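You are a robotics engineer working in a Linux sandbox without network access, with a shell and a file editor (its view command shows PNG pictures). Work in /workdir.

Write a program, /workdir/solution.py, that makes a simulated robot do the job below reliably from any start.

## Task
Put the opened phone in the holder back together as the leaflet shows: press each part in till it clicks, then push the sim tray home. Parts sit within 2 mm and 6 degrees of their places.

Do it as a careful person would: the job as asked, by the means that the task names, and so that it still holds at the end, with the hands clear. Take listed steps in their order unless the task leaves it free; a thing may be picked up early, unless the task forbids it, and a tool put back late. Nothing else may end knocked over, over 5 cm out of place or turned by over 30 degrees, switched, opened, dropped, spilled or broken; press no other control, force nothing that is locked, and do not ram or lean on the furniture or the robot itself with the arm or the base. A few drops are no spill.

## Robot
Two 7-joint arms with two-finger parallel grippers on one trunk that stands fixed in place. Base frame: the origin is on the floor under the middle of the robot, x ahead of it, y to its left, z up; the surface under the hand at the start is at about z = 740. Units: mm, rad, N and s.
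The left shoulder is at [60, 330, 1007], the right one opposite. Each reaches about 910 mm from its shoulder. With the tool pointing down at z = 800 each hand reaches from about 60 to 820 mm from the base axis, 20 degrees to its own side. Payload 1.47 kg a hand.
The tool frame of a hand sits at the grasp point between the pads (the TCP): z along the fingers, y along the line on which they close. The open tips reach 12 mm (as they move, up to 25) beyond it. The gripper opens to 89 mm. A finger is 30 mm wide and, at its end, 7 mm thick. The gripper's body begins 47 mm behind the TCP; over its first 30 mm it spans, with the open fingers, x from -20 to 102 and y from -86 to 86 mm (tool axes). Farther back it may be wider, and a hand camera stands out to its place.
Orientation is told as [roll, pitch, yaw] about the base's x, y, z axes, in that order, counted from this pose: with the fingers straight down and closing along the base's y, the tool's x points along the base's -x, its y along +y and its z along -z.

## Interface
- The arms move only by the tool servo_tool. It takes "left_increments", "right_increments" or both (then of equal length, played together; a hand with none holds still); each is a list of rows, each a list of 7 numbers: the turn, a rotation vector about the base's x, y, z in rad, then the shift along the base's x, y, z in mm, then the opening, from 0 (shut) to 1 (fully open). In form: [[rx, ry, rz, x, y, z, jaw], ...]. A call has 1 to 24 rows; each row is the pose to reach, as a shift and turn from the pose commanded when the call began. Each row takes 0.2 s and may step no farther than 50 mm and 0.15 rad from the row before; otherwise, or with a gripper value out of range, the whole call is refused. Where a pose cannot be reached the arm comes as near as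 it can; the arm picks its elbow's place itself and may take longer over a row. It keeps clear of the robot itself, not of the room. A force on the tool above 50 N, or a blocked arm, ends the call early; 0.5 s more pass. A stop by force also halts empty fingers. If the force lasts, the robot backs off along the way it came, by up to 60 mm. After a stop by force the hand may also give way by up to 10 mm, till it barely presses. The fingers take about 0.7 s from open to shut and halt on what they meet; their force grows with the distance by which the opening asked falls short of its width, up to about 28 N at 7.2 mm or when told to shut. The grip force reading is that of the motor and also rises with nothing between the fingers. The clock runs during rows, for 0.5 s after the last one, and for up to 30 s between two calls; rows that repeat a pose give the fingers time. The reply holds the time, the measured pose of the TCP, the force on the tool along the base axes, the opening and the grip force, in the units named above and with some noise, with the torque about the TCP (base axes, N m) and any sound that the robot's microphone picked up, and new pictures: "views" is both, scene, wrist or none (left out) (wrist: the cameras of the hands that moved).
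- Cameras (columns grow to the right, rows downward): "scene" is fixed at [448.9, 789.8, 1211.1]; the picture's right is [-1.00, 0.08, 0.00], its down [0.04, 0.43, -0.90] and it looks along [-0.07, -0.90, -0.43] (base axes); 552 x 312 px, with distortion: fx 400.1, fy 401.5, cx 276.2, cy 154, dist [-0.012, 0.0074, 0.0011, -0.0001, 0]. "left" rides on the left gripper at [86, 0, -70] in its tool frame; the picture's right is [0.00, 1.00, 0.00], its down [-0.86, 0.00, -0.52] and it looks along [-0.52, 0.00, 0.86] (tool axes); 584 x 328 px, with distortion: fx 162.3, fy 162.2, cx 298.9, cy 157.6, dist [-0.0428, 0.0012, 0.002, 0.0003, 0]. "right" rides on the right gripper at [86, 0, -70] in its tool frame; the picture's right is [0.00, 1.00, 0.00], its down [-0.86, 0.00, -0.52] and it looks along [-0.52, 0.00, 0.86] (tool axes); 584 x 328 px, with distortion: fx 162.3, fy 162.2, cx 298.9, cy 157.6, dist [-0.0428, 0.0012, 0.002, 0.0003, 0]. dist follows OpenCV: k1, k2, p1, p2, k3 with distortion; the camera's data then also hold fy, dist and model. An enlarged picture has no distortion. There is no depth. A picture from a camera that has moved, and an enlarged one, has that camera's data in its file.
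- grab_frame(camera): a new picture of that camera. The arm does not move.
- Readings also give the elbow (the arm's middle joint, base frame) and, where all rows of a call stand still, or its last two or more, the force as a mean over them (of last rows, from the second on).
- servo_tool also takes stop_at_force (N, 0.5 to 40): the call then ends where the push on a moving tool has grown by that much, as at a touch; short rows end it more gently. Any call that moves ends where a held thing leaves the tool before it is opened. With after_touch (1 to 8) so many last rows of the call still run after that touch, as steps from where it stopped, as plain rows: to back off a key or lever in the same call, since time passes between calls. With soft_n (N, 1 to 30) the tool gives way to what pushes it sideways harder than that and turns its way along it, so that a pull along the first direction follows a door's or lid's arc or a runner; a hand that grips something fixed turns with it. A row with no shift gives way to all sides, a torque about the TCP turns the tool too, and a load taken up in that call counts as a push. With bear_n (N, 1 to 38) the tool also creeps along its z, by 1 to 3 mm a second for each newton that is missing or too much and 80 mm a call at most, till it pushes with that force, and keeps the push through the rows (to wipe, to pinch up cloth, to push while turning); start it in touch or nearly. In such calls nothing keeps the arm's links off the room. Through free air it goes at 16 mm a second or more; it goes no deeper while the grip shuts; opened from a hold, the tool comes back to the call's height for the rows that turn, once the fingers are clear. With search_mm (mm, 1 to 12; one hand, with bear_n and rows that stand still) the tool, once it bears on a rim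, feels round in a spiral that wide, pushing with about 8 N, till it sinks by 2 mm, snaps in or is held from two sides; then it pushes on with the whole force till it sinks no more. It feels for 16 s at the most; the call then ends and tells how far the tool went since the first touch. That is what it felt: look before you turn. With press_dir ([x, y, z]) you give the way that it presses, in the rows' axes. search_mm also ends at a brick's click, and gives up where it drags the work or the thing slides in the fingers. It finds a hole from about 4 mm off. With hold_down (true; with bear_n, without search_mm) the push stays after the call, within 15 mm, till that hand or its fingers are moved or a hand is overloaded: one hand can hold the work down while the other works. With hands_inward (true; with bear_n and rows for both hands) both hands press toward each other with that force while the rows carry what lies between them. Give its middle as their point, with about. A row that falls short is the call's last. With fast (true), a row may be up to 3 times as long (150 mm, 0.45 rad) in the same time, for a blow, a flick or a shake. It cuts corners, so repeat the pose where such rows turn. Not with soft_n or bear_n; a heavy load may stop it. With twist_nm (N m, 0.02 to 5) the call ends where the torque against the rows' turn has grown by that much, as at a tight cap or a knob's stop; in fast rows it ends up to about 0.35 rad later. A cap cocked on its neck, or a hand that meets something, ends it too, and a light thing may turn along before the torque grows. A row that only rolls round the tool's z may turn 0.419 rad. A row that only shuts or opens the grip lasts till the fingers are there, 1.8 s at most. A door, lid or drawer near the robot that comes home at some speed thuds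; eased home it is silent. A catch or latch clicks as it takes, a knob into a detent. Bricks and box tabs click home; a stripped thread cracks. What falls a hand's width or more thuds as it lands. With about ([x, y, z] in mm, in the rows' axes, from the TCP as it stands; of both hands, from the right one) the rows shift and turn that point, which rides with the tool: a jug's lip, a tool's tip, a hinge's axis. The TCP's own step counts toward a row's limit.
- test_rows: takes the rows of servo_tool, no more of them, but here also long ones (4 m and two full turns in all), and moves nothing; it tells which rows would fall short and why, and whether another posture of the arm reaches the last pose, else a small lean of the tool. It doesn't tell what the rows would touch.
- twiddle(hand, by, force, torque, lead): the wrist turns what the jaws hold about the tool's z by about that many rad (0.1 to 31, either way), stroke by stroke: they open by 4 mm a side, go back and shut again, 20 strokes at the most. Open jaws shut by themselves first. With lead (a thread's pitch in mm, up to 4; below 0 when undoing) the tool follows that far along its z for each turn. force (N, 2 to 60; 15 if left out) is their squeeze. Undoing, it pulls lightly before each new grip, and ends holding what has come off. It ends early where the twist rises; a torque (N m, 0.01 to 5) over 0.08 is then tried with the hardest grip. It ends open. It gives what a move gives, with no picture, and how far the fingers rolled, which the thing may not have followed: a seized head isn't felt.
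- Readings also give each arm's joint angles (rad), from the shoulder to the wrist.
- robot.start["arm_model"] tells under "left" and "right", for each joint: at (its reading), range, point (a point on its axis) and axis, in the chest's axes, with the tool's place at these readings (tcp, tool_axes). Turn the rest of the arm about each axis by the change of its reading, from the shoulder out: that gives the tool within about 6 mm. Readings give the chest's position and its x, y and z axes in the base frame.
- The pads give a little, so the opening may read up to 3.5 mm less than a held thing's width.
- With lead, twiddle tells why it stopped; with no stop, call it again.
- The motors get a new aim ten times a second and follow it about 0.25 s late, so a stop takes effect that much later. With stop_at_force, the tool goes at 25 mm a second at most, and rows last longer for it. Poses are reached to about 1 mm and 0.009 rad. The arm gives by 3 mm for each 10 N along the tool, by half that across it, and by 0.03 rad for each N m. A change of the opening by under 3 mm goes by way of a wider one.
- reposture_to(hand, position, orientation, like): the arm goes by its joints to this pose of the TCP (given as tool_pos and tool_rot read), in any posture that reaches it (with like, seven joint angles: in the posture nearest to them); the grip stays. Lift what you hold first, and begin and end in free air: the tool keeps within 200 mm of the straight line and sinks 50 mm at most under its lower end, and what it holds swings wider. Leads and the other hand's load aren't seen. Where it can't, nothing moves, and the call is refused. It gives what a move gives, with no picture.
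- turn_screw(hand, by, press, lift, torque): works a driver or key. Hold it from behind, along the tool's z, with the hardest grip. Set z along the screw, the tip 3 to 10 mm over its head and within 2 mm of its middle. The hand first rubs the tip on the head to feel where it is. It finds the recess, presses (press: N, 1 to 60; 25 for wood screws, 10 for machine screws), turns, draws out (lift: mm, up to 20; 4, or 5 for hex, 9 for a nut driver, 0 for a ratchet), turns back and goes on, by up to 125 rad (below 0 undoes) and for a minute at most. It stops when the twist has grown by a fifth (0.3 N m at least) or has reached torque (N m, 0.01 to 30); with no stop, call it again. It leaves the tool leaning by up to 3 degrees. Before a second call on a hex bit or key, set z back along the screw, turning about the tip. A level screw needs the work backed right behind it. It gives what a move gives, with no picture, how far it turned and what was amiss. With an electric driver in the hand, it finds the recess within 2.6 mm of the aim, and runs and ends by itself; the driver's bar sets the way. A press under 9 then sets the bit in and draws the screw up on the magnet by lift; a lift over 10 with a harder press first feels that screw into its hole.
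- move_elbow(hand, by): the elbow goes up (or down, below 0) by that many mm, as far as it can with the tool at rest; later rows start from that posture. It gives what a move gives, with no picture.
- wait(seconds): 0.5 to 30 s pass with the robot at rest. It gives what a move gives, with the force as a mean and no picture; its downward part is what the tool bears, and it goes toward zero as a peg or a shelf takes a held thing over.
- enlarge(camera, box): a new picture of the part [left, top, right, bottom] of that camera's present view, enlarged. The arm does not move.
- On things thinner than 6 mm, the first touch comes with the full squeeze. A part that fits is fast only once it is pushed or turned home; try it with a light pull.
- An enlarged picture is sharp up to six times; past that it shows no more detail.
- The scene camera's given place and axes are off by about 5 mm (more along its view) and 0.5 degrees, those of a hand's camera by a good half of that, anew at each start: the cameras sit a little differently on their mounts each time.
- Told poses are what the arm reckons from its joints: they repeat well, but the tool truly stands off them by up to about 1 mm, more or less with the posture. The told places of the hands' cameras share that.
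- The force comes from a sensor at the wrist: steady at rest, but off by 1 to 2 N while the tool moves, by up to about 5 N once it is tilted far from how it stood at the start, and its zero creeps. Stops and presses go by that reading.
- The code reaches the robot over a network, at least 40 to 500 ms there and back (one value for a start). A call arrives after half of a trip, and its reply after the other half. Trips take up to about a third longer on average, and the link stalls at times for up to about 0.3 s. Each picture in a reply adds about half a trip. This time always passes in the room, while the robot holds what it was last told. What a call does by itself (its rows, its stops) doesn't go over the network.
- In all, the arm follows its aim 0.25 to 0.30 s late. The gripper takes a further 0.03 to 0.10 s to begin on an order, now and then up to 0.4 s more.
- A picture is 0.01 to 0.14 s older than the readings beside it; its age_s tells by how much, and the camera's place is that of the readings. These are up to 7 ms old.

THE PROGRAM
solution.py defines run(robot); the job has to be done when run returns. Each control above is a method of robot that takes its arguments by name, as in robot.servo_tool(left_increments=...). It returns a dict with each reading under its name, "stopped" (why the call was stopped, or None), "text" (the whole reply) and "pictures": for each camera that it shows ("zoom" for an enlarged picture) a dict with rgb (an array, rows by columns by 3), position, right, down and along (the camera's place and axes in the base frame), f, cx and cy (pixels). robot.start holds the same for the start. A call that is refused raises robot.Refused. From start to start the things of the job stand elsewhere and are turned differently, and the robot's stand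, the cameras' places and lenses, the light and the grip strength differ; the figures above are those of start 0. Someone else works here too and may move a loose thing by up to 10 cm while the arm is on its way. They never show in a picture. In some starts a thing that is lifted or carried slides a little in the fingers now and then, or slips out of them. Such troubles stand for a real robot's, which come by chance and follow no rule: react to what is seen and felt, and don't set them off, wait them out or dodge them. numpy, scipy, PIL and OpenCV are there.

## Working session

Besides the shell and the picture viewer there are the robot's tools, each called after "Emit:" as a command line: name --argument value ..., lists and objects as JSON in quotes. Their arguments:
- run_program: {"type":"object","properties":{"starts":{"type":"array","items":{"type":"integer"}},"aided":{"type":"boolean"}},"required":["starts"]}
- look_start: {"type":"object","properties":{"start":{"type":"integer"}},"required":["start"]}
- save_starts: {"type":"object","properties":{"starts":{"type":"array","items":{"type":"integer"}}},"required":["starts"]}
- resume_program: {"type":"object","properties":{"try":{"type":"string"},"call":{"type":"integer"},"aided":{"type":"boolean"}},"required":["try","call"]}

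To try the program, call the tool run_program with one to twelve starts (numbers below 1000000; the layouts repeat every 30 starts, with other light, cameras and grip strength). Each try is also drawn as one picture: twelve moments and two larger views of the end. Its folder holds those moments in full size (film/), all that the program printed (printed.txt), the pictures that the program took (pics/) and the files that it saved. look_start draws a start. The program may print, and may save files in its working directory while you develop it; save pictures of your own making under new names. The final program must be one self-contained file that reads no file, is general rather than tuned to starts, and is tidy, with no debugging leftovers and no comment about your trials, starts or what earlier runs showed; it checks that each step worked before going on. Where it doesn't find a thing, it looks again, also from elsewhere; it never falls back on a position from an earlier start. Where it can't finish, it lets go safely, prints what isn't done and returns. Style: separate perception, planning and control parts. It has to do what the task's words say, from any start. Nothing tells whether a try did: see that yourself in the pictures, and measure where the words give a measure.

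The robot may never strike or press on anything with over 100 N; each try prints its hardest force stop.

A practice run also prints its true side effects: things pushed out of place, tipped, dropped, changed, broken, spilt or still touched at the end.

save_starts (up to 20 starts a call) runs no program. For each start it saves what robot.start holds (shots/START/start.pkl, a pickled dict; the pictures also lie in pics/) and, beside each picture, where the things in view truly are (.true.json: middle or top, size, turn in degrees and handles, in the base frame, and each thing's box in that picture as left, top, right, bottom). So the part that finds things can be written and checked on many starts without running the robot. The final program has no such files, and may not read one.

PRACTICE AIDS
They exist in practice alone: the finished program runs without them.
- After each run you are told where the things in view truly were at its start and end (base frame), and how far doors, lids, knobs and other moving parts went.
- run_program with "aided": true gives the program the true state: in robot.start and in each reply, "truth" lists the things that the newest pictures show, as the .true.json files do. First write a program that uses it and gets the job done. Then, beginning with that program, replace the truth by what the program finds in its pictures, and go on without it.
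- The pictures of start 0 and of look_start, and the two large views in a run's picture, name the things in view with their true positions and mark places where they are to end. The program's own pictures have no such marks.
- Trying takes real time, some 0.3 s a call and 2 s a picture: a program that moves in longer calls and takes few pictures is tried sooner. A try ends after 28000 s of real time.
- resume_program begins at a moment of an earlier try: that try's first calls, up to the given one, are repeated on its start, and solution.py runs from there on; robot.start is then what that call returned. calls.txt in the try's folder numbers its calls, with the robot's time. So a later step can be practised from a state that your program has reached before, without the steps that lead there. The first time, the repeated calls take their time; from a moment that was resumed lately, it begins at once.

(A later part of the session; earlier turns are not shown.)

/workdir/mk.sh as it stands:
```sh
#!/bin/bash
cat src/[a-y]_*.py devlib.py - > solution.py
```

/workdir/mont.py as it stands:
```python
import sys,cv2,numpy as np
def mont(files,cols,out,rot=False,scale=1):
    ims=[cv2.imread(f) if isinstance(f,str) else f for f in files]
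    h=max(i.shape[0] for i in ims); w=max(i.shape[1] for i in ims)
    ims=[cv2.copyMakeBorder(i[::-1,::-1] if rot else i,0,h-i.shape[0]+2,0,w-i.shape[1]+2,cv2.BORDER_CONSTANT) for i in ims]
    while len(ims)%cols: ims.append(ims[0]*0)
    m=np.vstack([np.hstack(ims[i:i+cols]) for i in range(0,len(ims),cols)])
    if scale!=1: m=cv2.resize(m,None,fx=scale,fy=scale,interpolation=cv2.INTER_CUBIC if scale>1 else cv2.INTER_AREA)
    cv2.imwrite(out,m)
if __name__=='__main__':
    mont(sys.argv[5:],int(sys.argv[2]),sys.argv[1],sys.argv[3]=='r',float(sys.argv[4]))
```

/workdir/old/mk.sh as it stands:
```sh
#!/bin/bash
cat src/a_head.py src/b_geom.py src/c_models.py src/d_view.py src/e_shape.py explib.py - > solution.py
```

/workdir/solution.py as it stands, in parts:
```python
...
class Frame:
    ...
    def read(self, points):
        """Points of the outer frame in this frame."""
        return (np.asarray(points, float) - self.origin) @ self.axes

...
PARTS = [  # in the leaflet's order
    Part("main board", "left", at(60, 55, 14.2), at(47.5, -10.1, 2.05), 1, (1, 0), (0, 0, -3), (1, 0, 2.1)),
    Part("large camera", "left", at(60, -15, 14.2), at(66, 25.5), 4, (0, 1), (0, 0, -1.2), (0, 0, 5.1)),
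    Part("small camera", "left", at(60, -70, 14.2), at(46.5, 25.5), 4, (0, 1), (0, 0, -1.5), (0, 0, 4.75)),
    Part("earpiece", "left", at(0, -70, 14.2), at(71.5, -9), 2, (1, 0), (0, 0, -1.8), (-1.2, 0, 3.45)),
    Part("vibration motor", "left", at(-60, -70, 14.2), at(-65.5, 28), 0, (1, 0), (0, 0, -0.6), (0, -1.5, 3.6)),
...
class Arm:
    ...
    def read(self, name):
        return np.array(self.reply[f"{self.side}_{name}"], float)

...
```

Emit:
run_program --starts '[1036,1037,1038,1039,1040,1041,1042,1043,1044,1045,1046,1047]'

```text
start 1036: the program ran to its end; ended at 1015 s after 545 calls; force stops 0; side effects: none; picture: runs/068_start1036/film.png
truly, at the start (base frame, mm): loaded sim tray middle [482.0, -216.0, 755.0], turned -77.0 degrees; green main board middle [540.0, 272.0, 755.0], turned -55.0 degrees; large silver camera middle [579.0, 214.0, 757.0], turned -55.0 degrees; small gold camera middle [611.0, 169.0, 756.0], turned -55.0 degrees; black earpiece middle [561.0, 135.0, 756.0], turned -55.0 degrees; blue charging board middle [441.0, 203.0, 756.0], turned -55.0 degrees; grey loudspeaker middle [481.0, 146.0, 756.0], turned -55.0 degrees; silver phone battery middle [625.0, -185.0, 756.0], turned -77.0 degrees; orange ribbon link middle [502.0, 221.0, 754.0], turned 35.0 degrees; black board shield middle [540.0, -206.0, 755.0], turned -77.0 degrees; teal back cover middle [597.0, -316.0, 759.0], turned -77.0 degrees; blue small parts mat middle [522.0, 192.0, 747.0], turned -55.0 degrees; opened teal phone middle [560.0, -50.0, 772.0], turned -90.0 degrees; blue large parts mat middle [585.0, -265.0, 750.0], turned -77.0 degrees
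truly, at the end (base frame, mm): loaded sim tray middle [607.0, -73.0, 771.0], turned -90.0 degrees; green main board middle [607.0, -59.0, 773.0], turned -90.0 degrees; large silver camera middle [626.0, -24.0, 773.0], turned -88.0 degrees; blue charging board middle [494.0, -45.0, 772.0], turned -89.0 degrees; grey loudspeaker middle [494.0, -73.0, 772.0], turned -92.0 degrees; orange ribbon link middle [546.0, -45.0, 774.0], turned -90.0 degrees; teal back cover middle [560.0, -49.0, 775.0], turned -90.0 degrees; blue large parts mat middle [585.0, -265.0, 750.0], turned -77.0 degrees; blue small parts mat middle [522.0, 192.0, 747.0], turned -55.0 degrees; opened teal phone middle [560.0, -49.0, 772.0], turned -90.0 degrees
The phone is back together.

start 1037: the program ran to its end; ended at 935 s after 523 calls; force stops 0; side effects: none; picture: runs/068_start1037/film.png
truly, at the start (base frame, mm): loaded sim tray middle [424.0, -246.0, 755.0], turned -78.0 degrees; green main board middle [639.0, 195.0, 755.0], turned -117.0 degrees; large silver camera middle [607.0, 133.0, 757.0], turned -117.0 degrees; small gold camera middle [582.0, 84.0, 756.0], turned -117.0 degrees; black earpiece middle [528.0, 111.0, 756.0], turned -117.0 degrees; blue charging board middle [532.0, 250.0, 756.0], turned -117.0 degrees; grey loudspeaker middle [500.0, 187.0, 756.0], turned -117.0 degrees; silver phone battery middle [568.0, -220.0, 756.0], turned -78.0 degrees; orange ribbon link middle [576.0, 205.0, 754.0], turned -27.0 degrees; black board shield middle [481.0, -238.0, 755.0], turned -78.0 degrees; teal back cover middle [535.0, -349.0, 759.0], turned -78.0 degrees; opened teal phone middle [510.0, -50.0, 772.0], turned -90.0 degrees;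 blue small parts mat middle [560.0, 174.0, 747.0], turned -117.0 degrees; blue large parts mat middle [525.0, -298.0, 750.0], turned -78.0 degrees
truly, at the end (base frame, mm): loaded sim tray middle [558.0, -74.0, 771.0], turned -90.0 degrees; green main board middle [558.0, -60.0, 773.0], turned -89.0 degrees; large silver camera middle [576.0, -24.0, 773.0], turned -89.0 degrees; small gold camera middle [557.0, -24.0, 773.0], turned -90.0 degrees; blue charging board middle [445.0, -46.0, 772.0], turned -89.0 degrees; grey loudspeaker middle [445.0, -73.0, 772.0], turned -90.0 degrees; orange ribbon link middle [497.0, -45.0, 774.0], turned -90.0 degrees; teal back cover middle [510.0, -50.0, 775.0], turned -90.0 degrees; blue large parts mat middle [525.0, -298.0, 750.0], turned -78.0 degrees; blue small parts mat middle [560.0, 174.0, 747.0], turned -117.0 degrees; opened teal phone middle [510.0, -50.0, 772.0], turned -90.0 degrees
The phone is back together.

start 1038: the program ran to its end; ended at 1070 s after 534 calls; force stops 0; side effects: none; picture: runs/068_start1038/film.png
truly, at the start (base frame, mm): loaded sim tray middle [492.0, -316.0, 755.0], turned -82.0 degrees; green main board middle [698.0, 93.0, 755.0], turned -104.0 degrees; large silver camera middle [681.0, 25.0, 757.0], turned -104.0 degrees; small gold camera middle [668.0, -28.0, 756.0], turned -104.0 degrees; black earpiece middle [610.0, -14.0, 756.0], turned -104.0 degrees; blue charging board middle [581.0, 122.0, 756.0], turned -104.0 degrees; grey loudspeaker middle [564.0, 54.0, 756.0], turned -104.0 degrees; silver phone battery middle [637.0, -300.0, 756.0], turned -82.0 degrees; orange ribbon link middle [635.0, 88.0, 754.0], turned -14.0 degrees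; black board shield middle [550.0, -312.0, 755.0], turned -82.0 degrees; teal back cover middle [596.0, -427.0, 759.0], turned -82.0 degrees; opened teal phone middle [560.0, -150.0, 772.0], turned -90.0 degrees; blue small parts mat middle [626.0, 54.0, 747.0], turned -104.0 degrees; blue large parts mat middle [589.0, -376.0, 750.0], turned -82.0 degrees
truly, at the end (base frame, mm): green main board middle [607.0, -159.0, 773.0], turned -90.0 degrees; large silver camera middle [626.0, -124.0, 773.0], turned -90.0 degrees; small gold camera middle [606.0, -124.0, 773.0], turned -88.0 degrees; blue charging board middle [494.0, -145.0, 772.0], turned -90.0 degrees; grey loudspeaker middle [494.0, -173.0, 772.0], turned -90.0 degrees; orange ribbon link middle [547.0, -145.0, 774.0], turned -89.0 degrees; teal back cover middle [560.0, -149.0, 775.0], turned -90.0 degrees; blue large parts mat middle [589.0, -376.0, 750.0], turned -82.0 degrees; opened teal phone middle [560.0, -149.0, 772.0], turned -90.0 degrees; blue small parts mat middle [626.0, 54.0, 747.0], turned -104.0 degrees
The phone is back together.

start 1039: the program ran to its end; ended at 1060 s after 539 calls; force stops 0; side effects: none; picture: runs/068_start1039/film.png
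truly, at the start (base frame, mm): loaded sim tray middle [571.0, -196.0, 755.0], turned -93.0 degrees; green main board middle [641.0, 262.0, 755.0], turned -70.0 degrees; large silver camera middle [664.0, 196.0, 757.0], turned -70.0 degrees; small gold camera middle [683.0, 144.0, 756.0], turned -70.0 degrees; blue charging board middle [528.0, 222.0, 756.0], turned -70.0 degrees; grey loudspeaker middle [551.0, 156.0, 756.0], turned -70.0 degrees; silver phone battery middle [717.0, -208.0, 756.0], turned -93.0 degrees; orange ribbon link middle [591.0, 223.0, 754.0], turned 20.0 degrees; black board shield middle [629.0, -203.0, 755.0], turned -93.0 degrees; teal back cover middle [651.0, -325.0, 759.0], turned -93.0 degrees; opened teal phone middle [660.0, 0.0, 772.0], turned -90.0 degrees; blue large parts mat middle [655.0, -273.0, 750.0], turned -93.0 degrees; blue small parts mat middle [603.0, 190.0, 747.0], turned -70.0 degrees
truly, at the end (base frame, mm): loaded sim tray middle [708.0, -24.0, 771.0], turned -90.0 degrees; green main board middle [708.0, -10.0, 773.0], turned -90.0 degrees; large silver camera middle [726.0, 26.0, 773.0], turned -90.0 degrees; small gold camera middle [707.0, 26.0, 773.0], turned -91.0 degrees; blue charging board middle [595.0, 5.0, 772.0], turned -90.0 degrees; grey loudspeaker middle [595.0, -23.0, 772.0], turned -90.0 degrees; orange ribbon link middle [647.0, 5.0, 774.0], turned -90.0 degrees; teal back cover middle [660.0, 0.0, 775.0], turned -90.0 degrees; blue large parts mat middle [655.0, -273.0, 750.0], turned -93.0 degrees; blue small parts mat middle [603.0, 190.0, 747.0], turned -70.0 degrees
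The phone is back together.

start 1040: the program ran to its end; ended at 1124 s after 520 calls; force stops 0; side effects: none; picture: runs/068_start1040/film.png
truly, at the start (base frame, mm): loaded sim tray middle [409.0, -197.0, 755.0], turned -115.0 degrees; green main board middle [434.0, 249.0, 755.0], turned -89.0 degrees; large silver camera middle [435.0, 179.0, 757.0], turned -89.0 degrees; small gold camera middle [435.0, 124.0, 756.0], turned -89.0 degrees; black earpiece middle [375.0, 123.0, 756.0], turned -89.0 degrees; blue charging board middle [314.0, 248.0, 756.0], turned -89.0 degrees; grey loudspeaker middle [315.0, 178.0, 756.0], turned -89.0 degrees; silver phone battery middle [541.0, -262.0, 756.0], turned -115.0 degrees; orange ribbon link middle [374.0, 228.0, 754.0], turned 1.0 degrees; black board shield middle [461.0, -225.0, 755.0], turned -115.0 degrees; teal back cover middle [438.0, -347.0, 759.0], turned -115.0 degrees; opened teal phone middle [460.0, -50.0, 772.0], turned -90.0 degrees; blue small parts mat middle [374.0, 193.0, 747.0], turned -89.0 degrees; blue large parts mat middle [459.0, -300.0, 750.0], turned -115.0 degrees
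truly, at the end (base frame, mm): green main board middle [507.0, -60.0, 773.0], turned -90.0 degrees; large silver camera middle [526.0, -24.0, 773.0], turned -89.0 degrees; small gold camera middle [506.0, -24.0, 773.0], turned -90.0 degrees; blue charging board middle [394.0, -45.0, 772.0], turned -90.0 degrees; grey loudspeaker middle [394.0, -73.0, 772.0], turned -89.0 degrees; orange ribbon link middle [447.0, -45.0, 774.0], turned -88.0 degrees; teal back cover middle [460.0, -50.0, 775.0], turned -90.0 degrees; blue large parts mat middle [459.0, -300.0, 750.0], turned -115.0 degrees; blue small parts mat middle [374.0, 193.0, 747.0], turned -89.0 degrees; phone leaflet middle [743.0, -132.0, 873.0], turned -89.0 degrees; opened teal phone middle [460.0, -50.0, 772.0], turned -90.0 degrees
The phone is back together.

start 1041: the program ran to its end; ended at 1033 s after 561 calls; force stops 0; side effects: none; picture: runs/068_start1041/film.png
truly, at the start (base frame, mm): loaded sim tray middle [540.0, -181.0, 755.0], turned -72.0 degrees; green main board middle [703.0, 306.0, 755.0], turned -112.0 degrees; large silver camera middle [677.0, 241.0, 757.0], turned -112.0 degrees; small gold camera middle [657.0, 190.0, 756.0], turned -112.0 degrees; black earpiece middle [601.0, 212.0, 756.0], turned -112.0 degrees; round vibration motor middle [546.0, 234.0, 756.0], turned -112.0 degrees; blue charging board middle [591.0, 350.0, 756.0], turned -112.0 degrees; grey loudspeaker middle [566.0, 285.0, 756.0], turned -112.0 degrees; silver phone battery middle [680.0, -139.0, 756.0], turned -72.0 degrees; orange ribbon link middle [640.0, 309.0, 754.0], turned -22.0 degrees; black board shield middle [596.0, -167.0, 755.0], turned -72.0 degrees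; teal back cover middle [663.0, -271.0, 759.0], turned -72.0 degrees; blue small parts mat middle [627.0, 277.0, 747.0], turned -112.0 degrees; opened teal phone middle [610.0, 50.0, 772.0], turned -90.0 degrees; blue large parts mat middle [646.0, -222.0, 750.0], turned -72.0 degrees
truly, at the end (base frame, mm): green main board middle [657.0, 40.0, 773.0], turned -89.0 degrees; large silver camera middle [676.0, 76.0, 773.0], turned -90.0 degrees; small gold camera middle [656.0, 76.0, 773.0], turned -89.0 degrees; blue charging board middle [544.0, 55.0, 772.0], turned -90.0 degrees; grey loudspeaker middle [544.0, 27.0, 772.0], turned -91.0 degrees; orange ribbon link middle [596.0, 55.0, 774.0], turned -92.0 degrees; teal back cover middle [610.0, 50.0, 775.0], turned -90.0 degrees; blue small parts mat middle [627.0, 277.0, 747.0], turned -112.0 degrees; blue large parts mat middle [646.0, -222.0, 750.0], turned -72.0 degrees; opened teal phone middle [610.0, 50.0, 772.0], turned -90.0 degrees
The phone is back together.

start 1042: the program ran to its end; ended at 973 s after 528 calls; force stops 0; side effects: none; picture: runs/068_start1042/film.png
truly, at the start (base frame, mm): loaded sim tray middle [515.0, -314.0, 755.0], turned -99.0 degrees; green main board middle [644.0, 82.0, 755.0], turned -118.0 degrees; large silver camera middle [611.0, 20.0, 757.0], turned -118.0 degrees; small gold camera middle [585.0, -29.0, 756.0], turned -118.0 degrees; blue charging board middle [538.0, 138.0, 756.0], turned -118.0 degrees; grey loudspeaker middle [505.0, 76.0, 756.0], turned -118.0 degrees; silver phone battery middle [659.0, -340.0, 756.0], turned -99.0 degrees; orange ribbon link middle [582.0, 92.0, 754.0], turned -28.0 degrees;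 black board shield middle [572.0, -327.0, 755.0], turned -99.0 degrees; teal back cover middle [583.0, -450.0, 759.0], turned -99.0 degrees; blue small parts mat middle [565.0, 61.0, 747.0], turned -118.0 degrees; opened teal phone middle [560.0, -150.0, 772.0], turned -90.0 degrees; blue large parts mat middle [591.0, -399.0, 750.0], turned -99.0 degrees
truly, at the end (base frame, mm): green main board middle [607.0, -159.0, 773.0], turned -90.0 degrees; large silver camera middle [626.0, -124.0, 773.0], turned -90.0 degrees; small gold camera middle [606.0, -124.0, 773.0], turned -88.0 degrees; blue charging board middle [494.0, -145.0, 772.0], turned -89.0 degrees; grey loudspeaker middle [494.0, -173.0, 772.0], turned -91.0 degrees; orange ribbon link middle [546.0, -145.0, 774.0], turned -90.0 degrees; teal back cover middle [560.0, -149.0, 775.0], turned -90.0 degrees; blue large parts mat middle [591.0, -399.0, 750.0], turned -99.0 degrees; opened teal phone middle [560.0, -149.0, 772.0], turned -90.0 degrees; blue small parts mat middle [565.0, 61.0, 747.0], turned -118.0 degrees; phone leaflet middle [916.0, -229.0, 873.0], turned -93.0 degrees
The phone is back together.

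start 1043: the program ran to its end; ended at 1077 s after 538 calls; force stops 0; side effects: none; picture: runs/068_start1043/film.png
truly, at the start (base frame, mm): loaded sim tray middle [489.0, -366.0, 755.0], turned -71.0 degrees; green main board middle [591.0, 154.0, 755.0], turned -80.0 degrees; blue charging board middle [473.0, 133.0, 756.0], turned -80.0 degrees; grey loudspeaker middle [485.0, 64.0, 756.0], turned -80.0 degrees; silver phone battery middle [628.0, -321.0, 756.0], turned -71.0 degrees; orange ribbon link middle [535.0, 124.0, 754.0], turned 10.0 degrees; black board shield middle [545.0, -350.0, 755.0], turned -71.0 degrees; teal back cover middle [613.0, -453.0, 759.0], turned -71.0 degrees; opened teal phone middle [610.0, -150.0, 772.0], turned -90.0 degrees; blue small parts mat middle [541.0, 89.0, 747.0], turned -80.0 degrees; blue large parts mat middle [596.0, -404.0, 750.0], turned -71.0 degrees
truly, at the end (base frame, mm): green main board middle [658.0, -159.0, 773.0], turned -90.0 degrees; large silver camera middle [676.0, -124.0, 773.0], turned -88.0 degrees; blue charging board middle [545.0, -145.0, 772.0], turned -90.0 degrees; grey loudspeaker middle [545.0, -173.0, 772.0], turned -89.0 degrees; orange ribbon link middle [597.0, -145.0, 774.0], turned -90.0 degrees; teal back cover middle [610.0, -149.0, 775.0], turned -90.0 degrees; blue large parts mat middle [596.0, -404.0, 750.0], turned -71.0 degrees; opened teal phone middle [610.0, -149.0, 772.0], turned -90.0 degrees; blue small parts mat middle [541.0, 89.0, 747.0], turned -80.0 degrees
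The phone is back together.

start 1044: the program ran to its end; ended at 953 s after 531 calls; force stops 0; side effects: none; picture: runs/068_start1044/film.png
truly, at the start (base frame, mm): loaded sim tray middle [463.0, -66.0, 755.0], turned -99.0 degrees; green main board middle [601.0, 374.0, 755.0], turned -84.0 degrees; large silver camera middle [608.0, 305.0, 757.0], turned -84.0 degrees; small gold camera middle [614.0, 250.0, 756.0], turned -84.0 degrees; black earpiece middle [555.0, 244.0, 756.0], turned -84.0 degrees; round vibration motor middle [495.0, 237.0, 756.0], turned -84.0 degrees; blue charging board middle [482.0, 361.0, 756.0], turned -84.0 degrees; grey loudspeaker middle [489.0, 292.0, 756.0], turned -84.0 degrees; silver phone battery middle [606.0, -91.0, 756.0], turned -99.0 degrees; orange ribbon link middle [544.0, 348.0, 754.0], turned 6.0 degrees; black board shield middle [519.0, -78.0, 755.0], turned -99.0 degrees; teal back cover middle [531.0, -201.0, 759.0], turned -99.0 degrees; opened teal phone middle [560.0, 50.0, 772.0], turned -90.0 degrees; blue large parts mat middle [539.0, -150.0, 750.0], turned -99.0 degrees; blue small parts mat middle [547.0, 313.0, 747.0], turned -84.0 degrees; phone leaflet middle [810.0, 19.0, 873.0], turned -87.0 degrees
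truly, at the end (base frame, mm): green main board middle [607.0, 40.0, 773.0], turned -89.0 degrees; blue charging board middle [494.0, 54.0, 772.0], turned -89.0 degrees; grey loudspeaker middle [494.0, 27.0, 772.0], turned -89.0 degrees; orange ribbon link middle [547.0, 55.0, 774.0], turned -90.0 degrees; teal back cover middle [560.0, 50.0, 775.0], turned -90.0 degrees; blue small parts mat middle [547.0, 313.0, 747.0], turned -84.0 degrees; blue large parts mat middle [539.0, -150.0, 750.0], turned -99.0 degrees; opened teal phone middle [560.0, 50.0, 772.0], turned -90.0 degrees
The phone is back together.

start 1045: the program ran to its end; ended at 928 s after 533 calls; force stops 0; side effects: none; picture: runs/068_start1045/film.png
truly, at the start (base frame, mm): loaded sim tray middle [372.0, -202.0, 755.0], turned -107.0 degrees; green main board middle [457.0, 229.0, 755.0], turned -99.0 degrees; large silver camera middle [446.0, 160.0, 757.0], turned -99.0 degrees; blue charging board middle [338.0, 248.0, 756.0], turned -99.0 degrees; grey loudspeaker middle [327.0, 179.0, 756.0], turned -99.0 degrees; silver phone battery middle [511.0, -250.0, 756.0], turned -107.0 degrees; orange ribbon link middle [394.0, 219.0, 754.0], turned -9.0 degrees; black board shield middle [427.0, -223.0, 755.0], turned -107.0 degrees; teal back cover middle [420.0, -347.0, 759.0], turned -107.0 degrees; opened teal phone middle [460.0, -50.0, 772.0], turned -90.0 degrees; blue large parts mat middle [435.0, -297.0, 750.0], turned -107.0 degrees; blue small parts mat middle [389.0, 184.0, 747.0], turned -99.0 degrees; phone leaflet middle [763.0, -106.0, 873.0], turned -79.0 degrees
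truly, at the end (base frame, mm): green main board middle [508.0, -60.0, 773.0], turned -90.0 degrees; large silver camera middle [526.0, -24.0, 773.0], turned -88.0 degrees; small gold camera middle [507.0, -24.0, 773.0], turned -92.0 degrees; blue charging board middle [395.0, -45.0, 772.0], turned -90.0 degrees; grey loudspeaker middle [395.0, -73.0, 772.0], turned -91.0 degrees; orange ribbon link middle [447.0, -45.0, 774.0], turned -90.0 degrees; teal back cover middle [460.0, -50.0, 775.0], turned -90.0 degrees; blue large parts mat middle [435.0, -297.0, 750.0], turned -107.0 degrees; blue small parts mat middle [389.0, 184.0, 747.0], turned -99.0 degrees; phone leaflet middle [763.0, -106.0, 873.0], turned -79.0 degrees; opened teal phone middle [460.0, -50.0, 772.0], turned -90.0 degrees
The phone is back together.

start 1046: the program ran to its end; ended at 1154 s after 530 calls; force stops 0; side effects: none; picture: runs/068_start1046/film.png
truly, at the start (base frame, mm): loaded sim tray middle [478.0, -258.0, 755.0], turned -111.0 degrees; green main board middle [679.0, 147.0, 755.0], turned -103.0 degrees; large silver camera middle [663.0, 79.0, 757.0], turned -103.0 degrees; small gold camera middle [650.0, 26.0, 756.0], turned -103.0 degrees; blue charging board middle [562.0, 175.0, 756.0], turned -103.0 degrees; grey loudspeaker middle [546.0, 107.0, 756.0], turned -103.0 degrees; silver phone battery middle [613.0, -314.0, 756.0], turned -111.0 degrees; orange ribbon link middle [616.0, 142.0, 754.0], turned -13.0 degrees; black board shield middle [530.0, -283.0, 755.0], turned -111.0 degrees; teal back cover middle [516.0, -406.0, 759.0], turned -111.0 degrees; opened teal phone middle [560.0, -100.0, 772.0], turned -90.0 degrees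; blue large parts mat middle [535.0, -357.0, 750.0], turned -111.0 degrees; blue small parts mat middle [608.0, 108.0, 747.0], turned -103.0 degrees
truly, at the end (base frame, mm): green main board middle [608.0, -109.0, 773.0], turned -90.0 degrees; large silver camera middle [626.0, -74.0, 773.0], turned -91.0 degrees; small gold camera middle [607.0, -74.0, 773.0], turned -89.0 degrees; blue charging board middle [495.0, -95.0, 772.0], turned -90.0 degrees; grey loudspeaker middle [495.0, -123.0, 772.0], turned -91.0 degrees; orange ribbon link middle [547.0, -95.0, 774.0], turned -90.0 degrees; teal back cover middle [560.0, -100.0, 775.0], turned -90.0 degrees; blue large parts mat middle [535.0, -357.0, 750.0], turned -111.0 degrees; opened teal phone middle [560.0, -100.0, 772.0], turned -90.0 degrees; blue small parts mat middle [608.0, 108.0, 747.0], turned -103.0 degrees
The phone is back together.

start 1047: the program ran to its end; ended at 1045 s after 513 calls; force stops 0; side effects: none; picture: runs/068_start1047/film.png
truly, at the start (base frame, mm): loaded sim tray middle [594.0, -88.0, 755.0], turned -113.0 degrees; green main board middle [756.0, 322.0, 755.0], turned -109.0 degrees; large silver camera middle [734.0, 256.0, 757.0], turned -109.0 degrees; small gold camera middle [716.0, 204.0, 756.0], turned -109.0 degrees; black earpiece middle [659.0, 223.0, 756.0], turned -109.0 degrees; blue charging board middle [643.0, 361.0, 756.0], turned -109.0 degrees; grey loudspeaker middle [620.0, 295.0, 756.0], turned -109.0 degrees; silver phone battery middle [726.0, -150.0, 756.0], turned -113.0 degrees; orange ribbon link middle [693.0, 322.0, 754.0], turned -19.0 degrees; black board shield middle [645.0, -115.0, 755.0],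 turned -113.0 degrees; teal back cover middle [625.0, -237.0, 759.0], turned -113.0 degrees; blue large parts mat middle [646.0, -189.0, 750.0], turned -113.0 degrees; opened teal phone middle [660.0, 50.0, 772.0], turned -90.0 degrees
truly, at the end (base frame, mm): green main board middle [707.0, 40.0, 773.0], turned -90.0 degrees; large silver camera middle [726.0, 76.0, 773.0], turned -89.0 degrees; small gold camera middle [706.0, 76.0, 773.0], turned -90.0 degrees; blue charging board middle [594.0, 55.0, 772.0], turned -90.0 degrees; grey loudspeaker middle [594.0, 27.0, 772.0], turned -90.0 degrees; orange ribbon link middle [646.0, 55.0, 774.0], turned -92.0 degrees; teal back cover middle [660.0, 50.0, 775.0], turned -90.0 degrees; blue small parts mat middle [682.0, 289.0, 747.0], turned -109.0 degrees; blue large parts mat middle [646.0, -189.0, 750.0], turned -113.0 degrees; opened teal phone middle [660.0, 50.0, 772.0], turned -90.0 degrees
The phone is back together.
```

```bash
cd /workdir && cat ver.py && python ver.py 068 0.85 1036 1037 1038 1039 1040 1041 && cp pics/a.png pics/v1.png && python ver.py 068 0.85 1042 1043 1044 1045 1046 1047 && cp pics/a.png pics/v2.png; grep -l "thud\|left the tool" runs/068_*/calls.txt; head -c 600 runs/068_start1036/calls.txt
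```

```text
# montage: for each try the open phone just before the cover is fetched + the last picture
import sys,glob,json,cv2,numpy as np,os
from mont import mont
ims=[]
for d in sorted(glob.glob(f'runs/{sys.argv[1]}_*')):
    if len(sys.argv)>3 and d[-4:] not in sys.argv[3:]: continue
    fs=sorted(glob.glob(d+'/pics/*_zoom.png'),key=lambda f:int(os.path.basename(f).split('_')[0]))
    pick=None;cand=None
    for f in fs[len(fs)//2:]:
        j=json.load(open(f[:-4]+'.json')); im=cv2.imread(f).astype(float); b,g,r=im.transpose(2,0,1)
        if ((g>1.5*r)&(b>1.4*r)&(b<1.25*g)&(g>50))[100:230,200:380].mean()>.5 and cand: pick=cand; break
        if j['right'][1]<-.8: cand=f
    a=cv2.imread(pick) if pick else np.zeros((328,584,3),np.uint8); z=cv2.imread(fs[-1])
    t=np.hstack([a[:324,150:434],z[:324,250:430]]); cv2.putText(t,d[-4:],(4,20),0,.7,(0,255,255),2); ims.append(t)
mont(ims,4,'pics/a.png',scale=float(sys.argv[2]))
1 2.5 s reposture_to
2 3.9 s servo_tool
3 6.1 s reposture_to
4 7.4 s servo_tool
5 11.9 s servo_tool
6 12.1 s grab_frame
7 14.6 s servo_tool
8 14.7 s enlarge
9 19.9 s servo_tool
10 20.1 s enlarge
11 23.7 s servo_tool
12 23.9 s enlarge
13 27.1 s servo_tool
14 27.3 s enlarge
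15 30.2 s servo_tool
16 31.3 s servo_tool
17 32.6 s servo_tool
18 36.7 s servo_tool
19 38.0 s servo_tool
20 42.8 s servo_tool
21 47.5 s servo_tool
22 47.7 s grab_frame
23 50.1 s servo_tool
24 51.2 s servo_tool
25 51.4 s enlarge
26 56.6 s servo_tool
27 56.8 s enlarge
28 60.4 s servo_tool
29 61.5 s servo_tool
30 61.7 s enlarge
```

View /workdir/pics/v1.png

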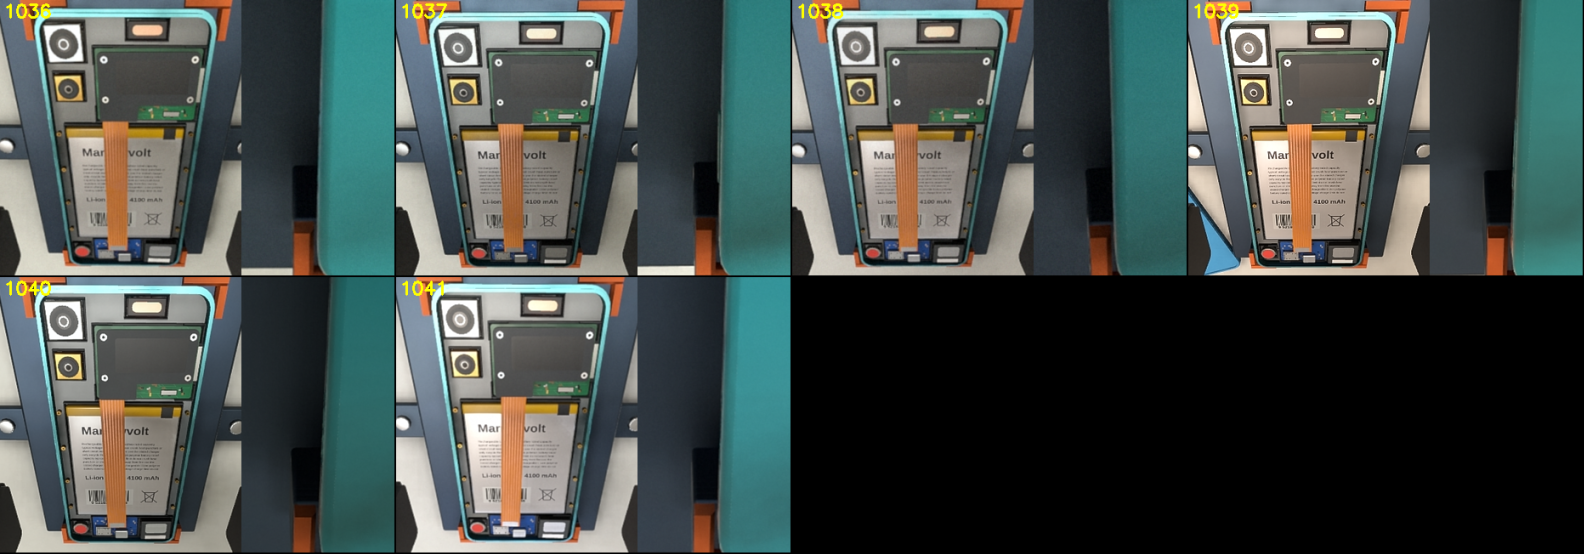

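View /workdir/pics/v2.png

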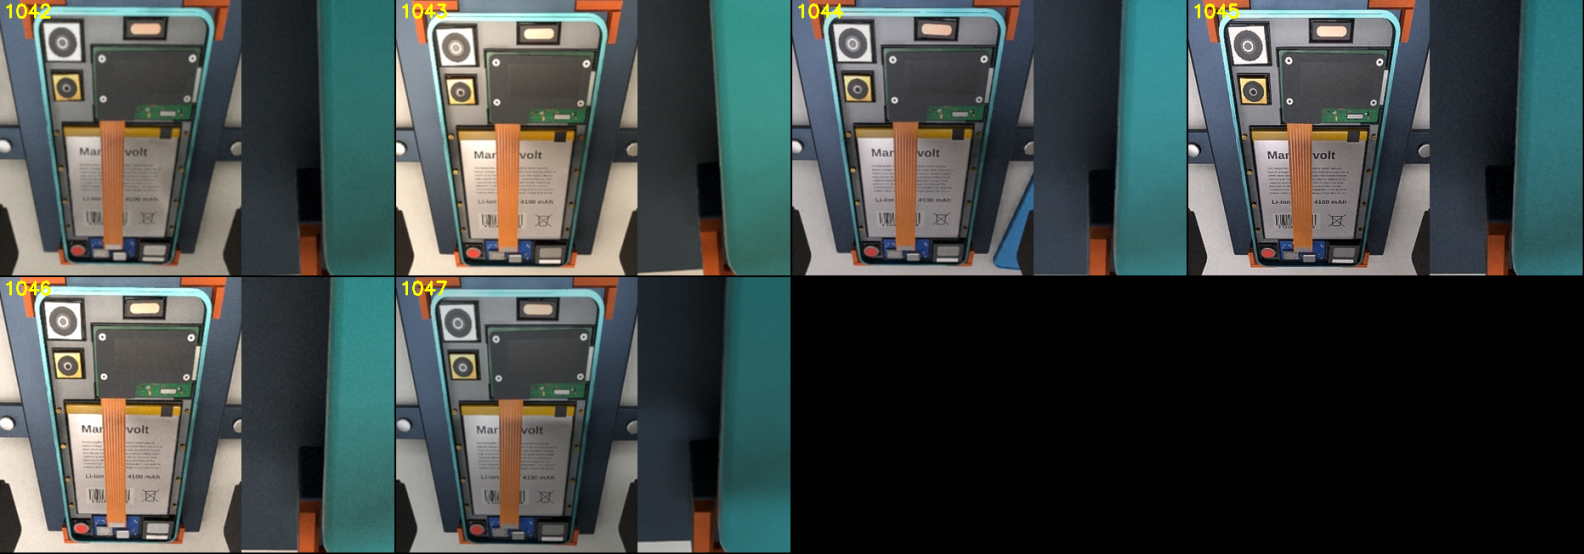

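```bash
cd /workdir; cat > tail_d2.py <<'E'
import random
_run3=run
def run(robot):
    global ONLY
    rnd=random.Random(int(robot.start['pictures']['left']['rgb'].astype(int).sum()))
    ONLY=[p.name for p in PARTS]
    for p in PARTS:
        if p is not MOTOR:
            DROPS[p.name]=[(round(rnd.uniform(.03,.97),2),round(rnd.uniform(-8,8))) for _ in range(rnd.random()<.7)]
    _run3(robot)
E
(cat tail_t.py tail_d2.py; echo "LIMIT=1450") | ./mk.sh; python -c "import ast;ast.parse(open('solution.py').read())"; cat dd.py
```

```text
# per part: drops, where found, retries, result
import glob,re,sys
for d in sorted(glob.glob(f'runs/{sys.argv[1]}*')):
    L=open(d+'/notes.txt',errors='ignore').read().splitlines(); print('##',d[5:]); rows=[]
    for l in L:
        if l.startswith('====='): rows.append([l[6:].rsplit(' ',1)[0][:9],int(l.rsplit('/',1)[1][:-1]),[]])
        if not rows: continue
        r=rows[-1][2]
        if '* DROP' in l: r.append('D')
        elif '* STOOD' in l: r.append('STOOD')
        elif '* FLIPPED' in l: r.append('FLIP')
        elif 'left the tool' in l and r[-1:]!=['D']: r.append('slip')
        elif l.startswith('* found'): r.append('f'+re.search(r'tilt (\d+)',l)[1]+('!' if 'err' in l and max(map(abs,map(float,re.findall(r'-?\d+\.',l[l.index('err'):l.index('true')]))))>5 else ''))
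        elif l.startswith('* pinch ') and 'short' not in l: r.append('p')
        elif l.startswith('* shoved'): r.append('sh')
        elif l.startswith('* dragged'): r.append('dr')
        elif l.startswith('* lay down'): r.append('lay')
        elif l.startswith('RETRY') and 'purpose' not in l and r[-1:]!=['slip']: r.append('<'+' '.join(l.split()[1:])[-16:]+'>')
        elif l.startswith('TROUBLE'): r.append('FAIL')
    for a,b in zip(rows,rows[1:]+[None]):
        if a[2] and (len(a[2])>3 or not b or '-v' in sys.argv): print(' ',a[0],b and b[1]-a[1],' '.join(a[2]))
    print('  easy:',sum(0<len(a[2])<=3 and a[2][0]=='D' for a in rows[:-1]))
```

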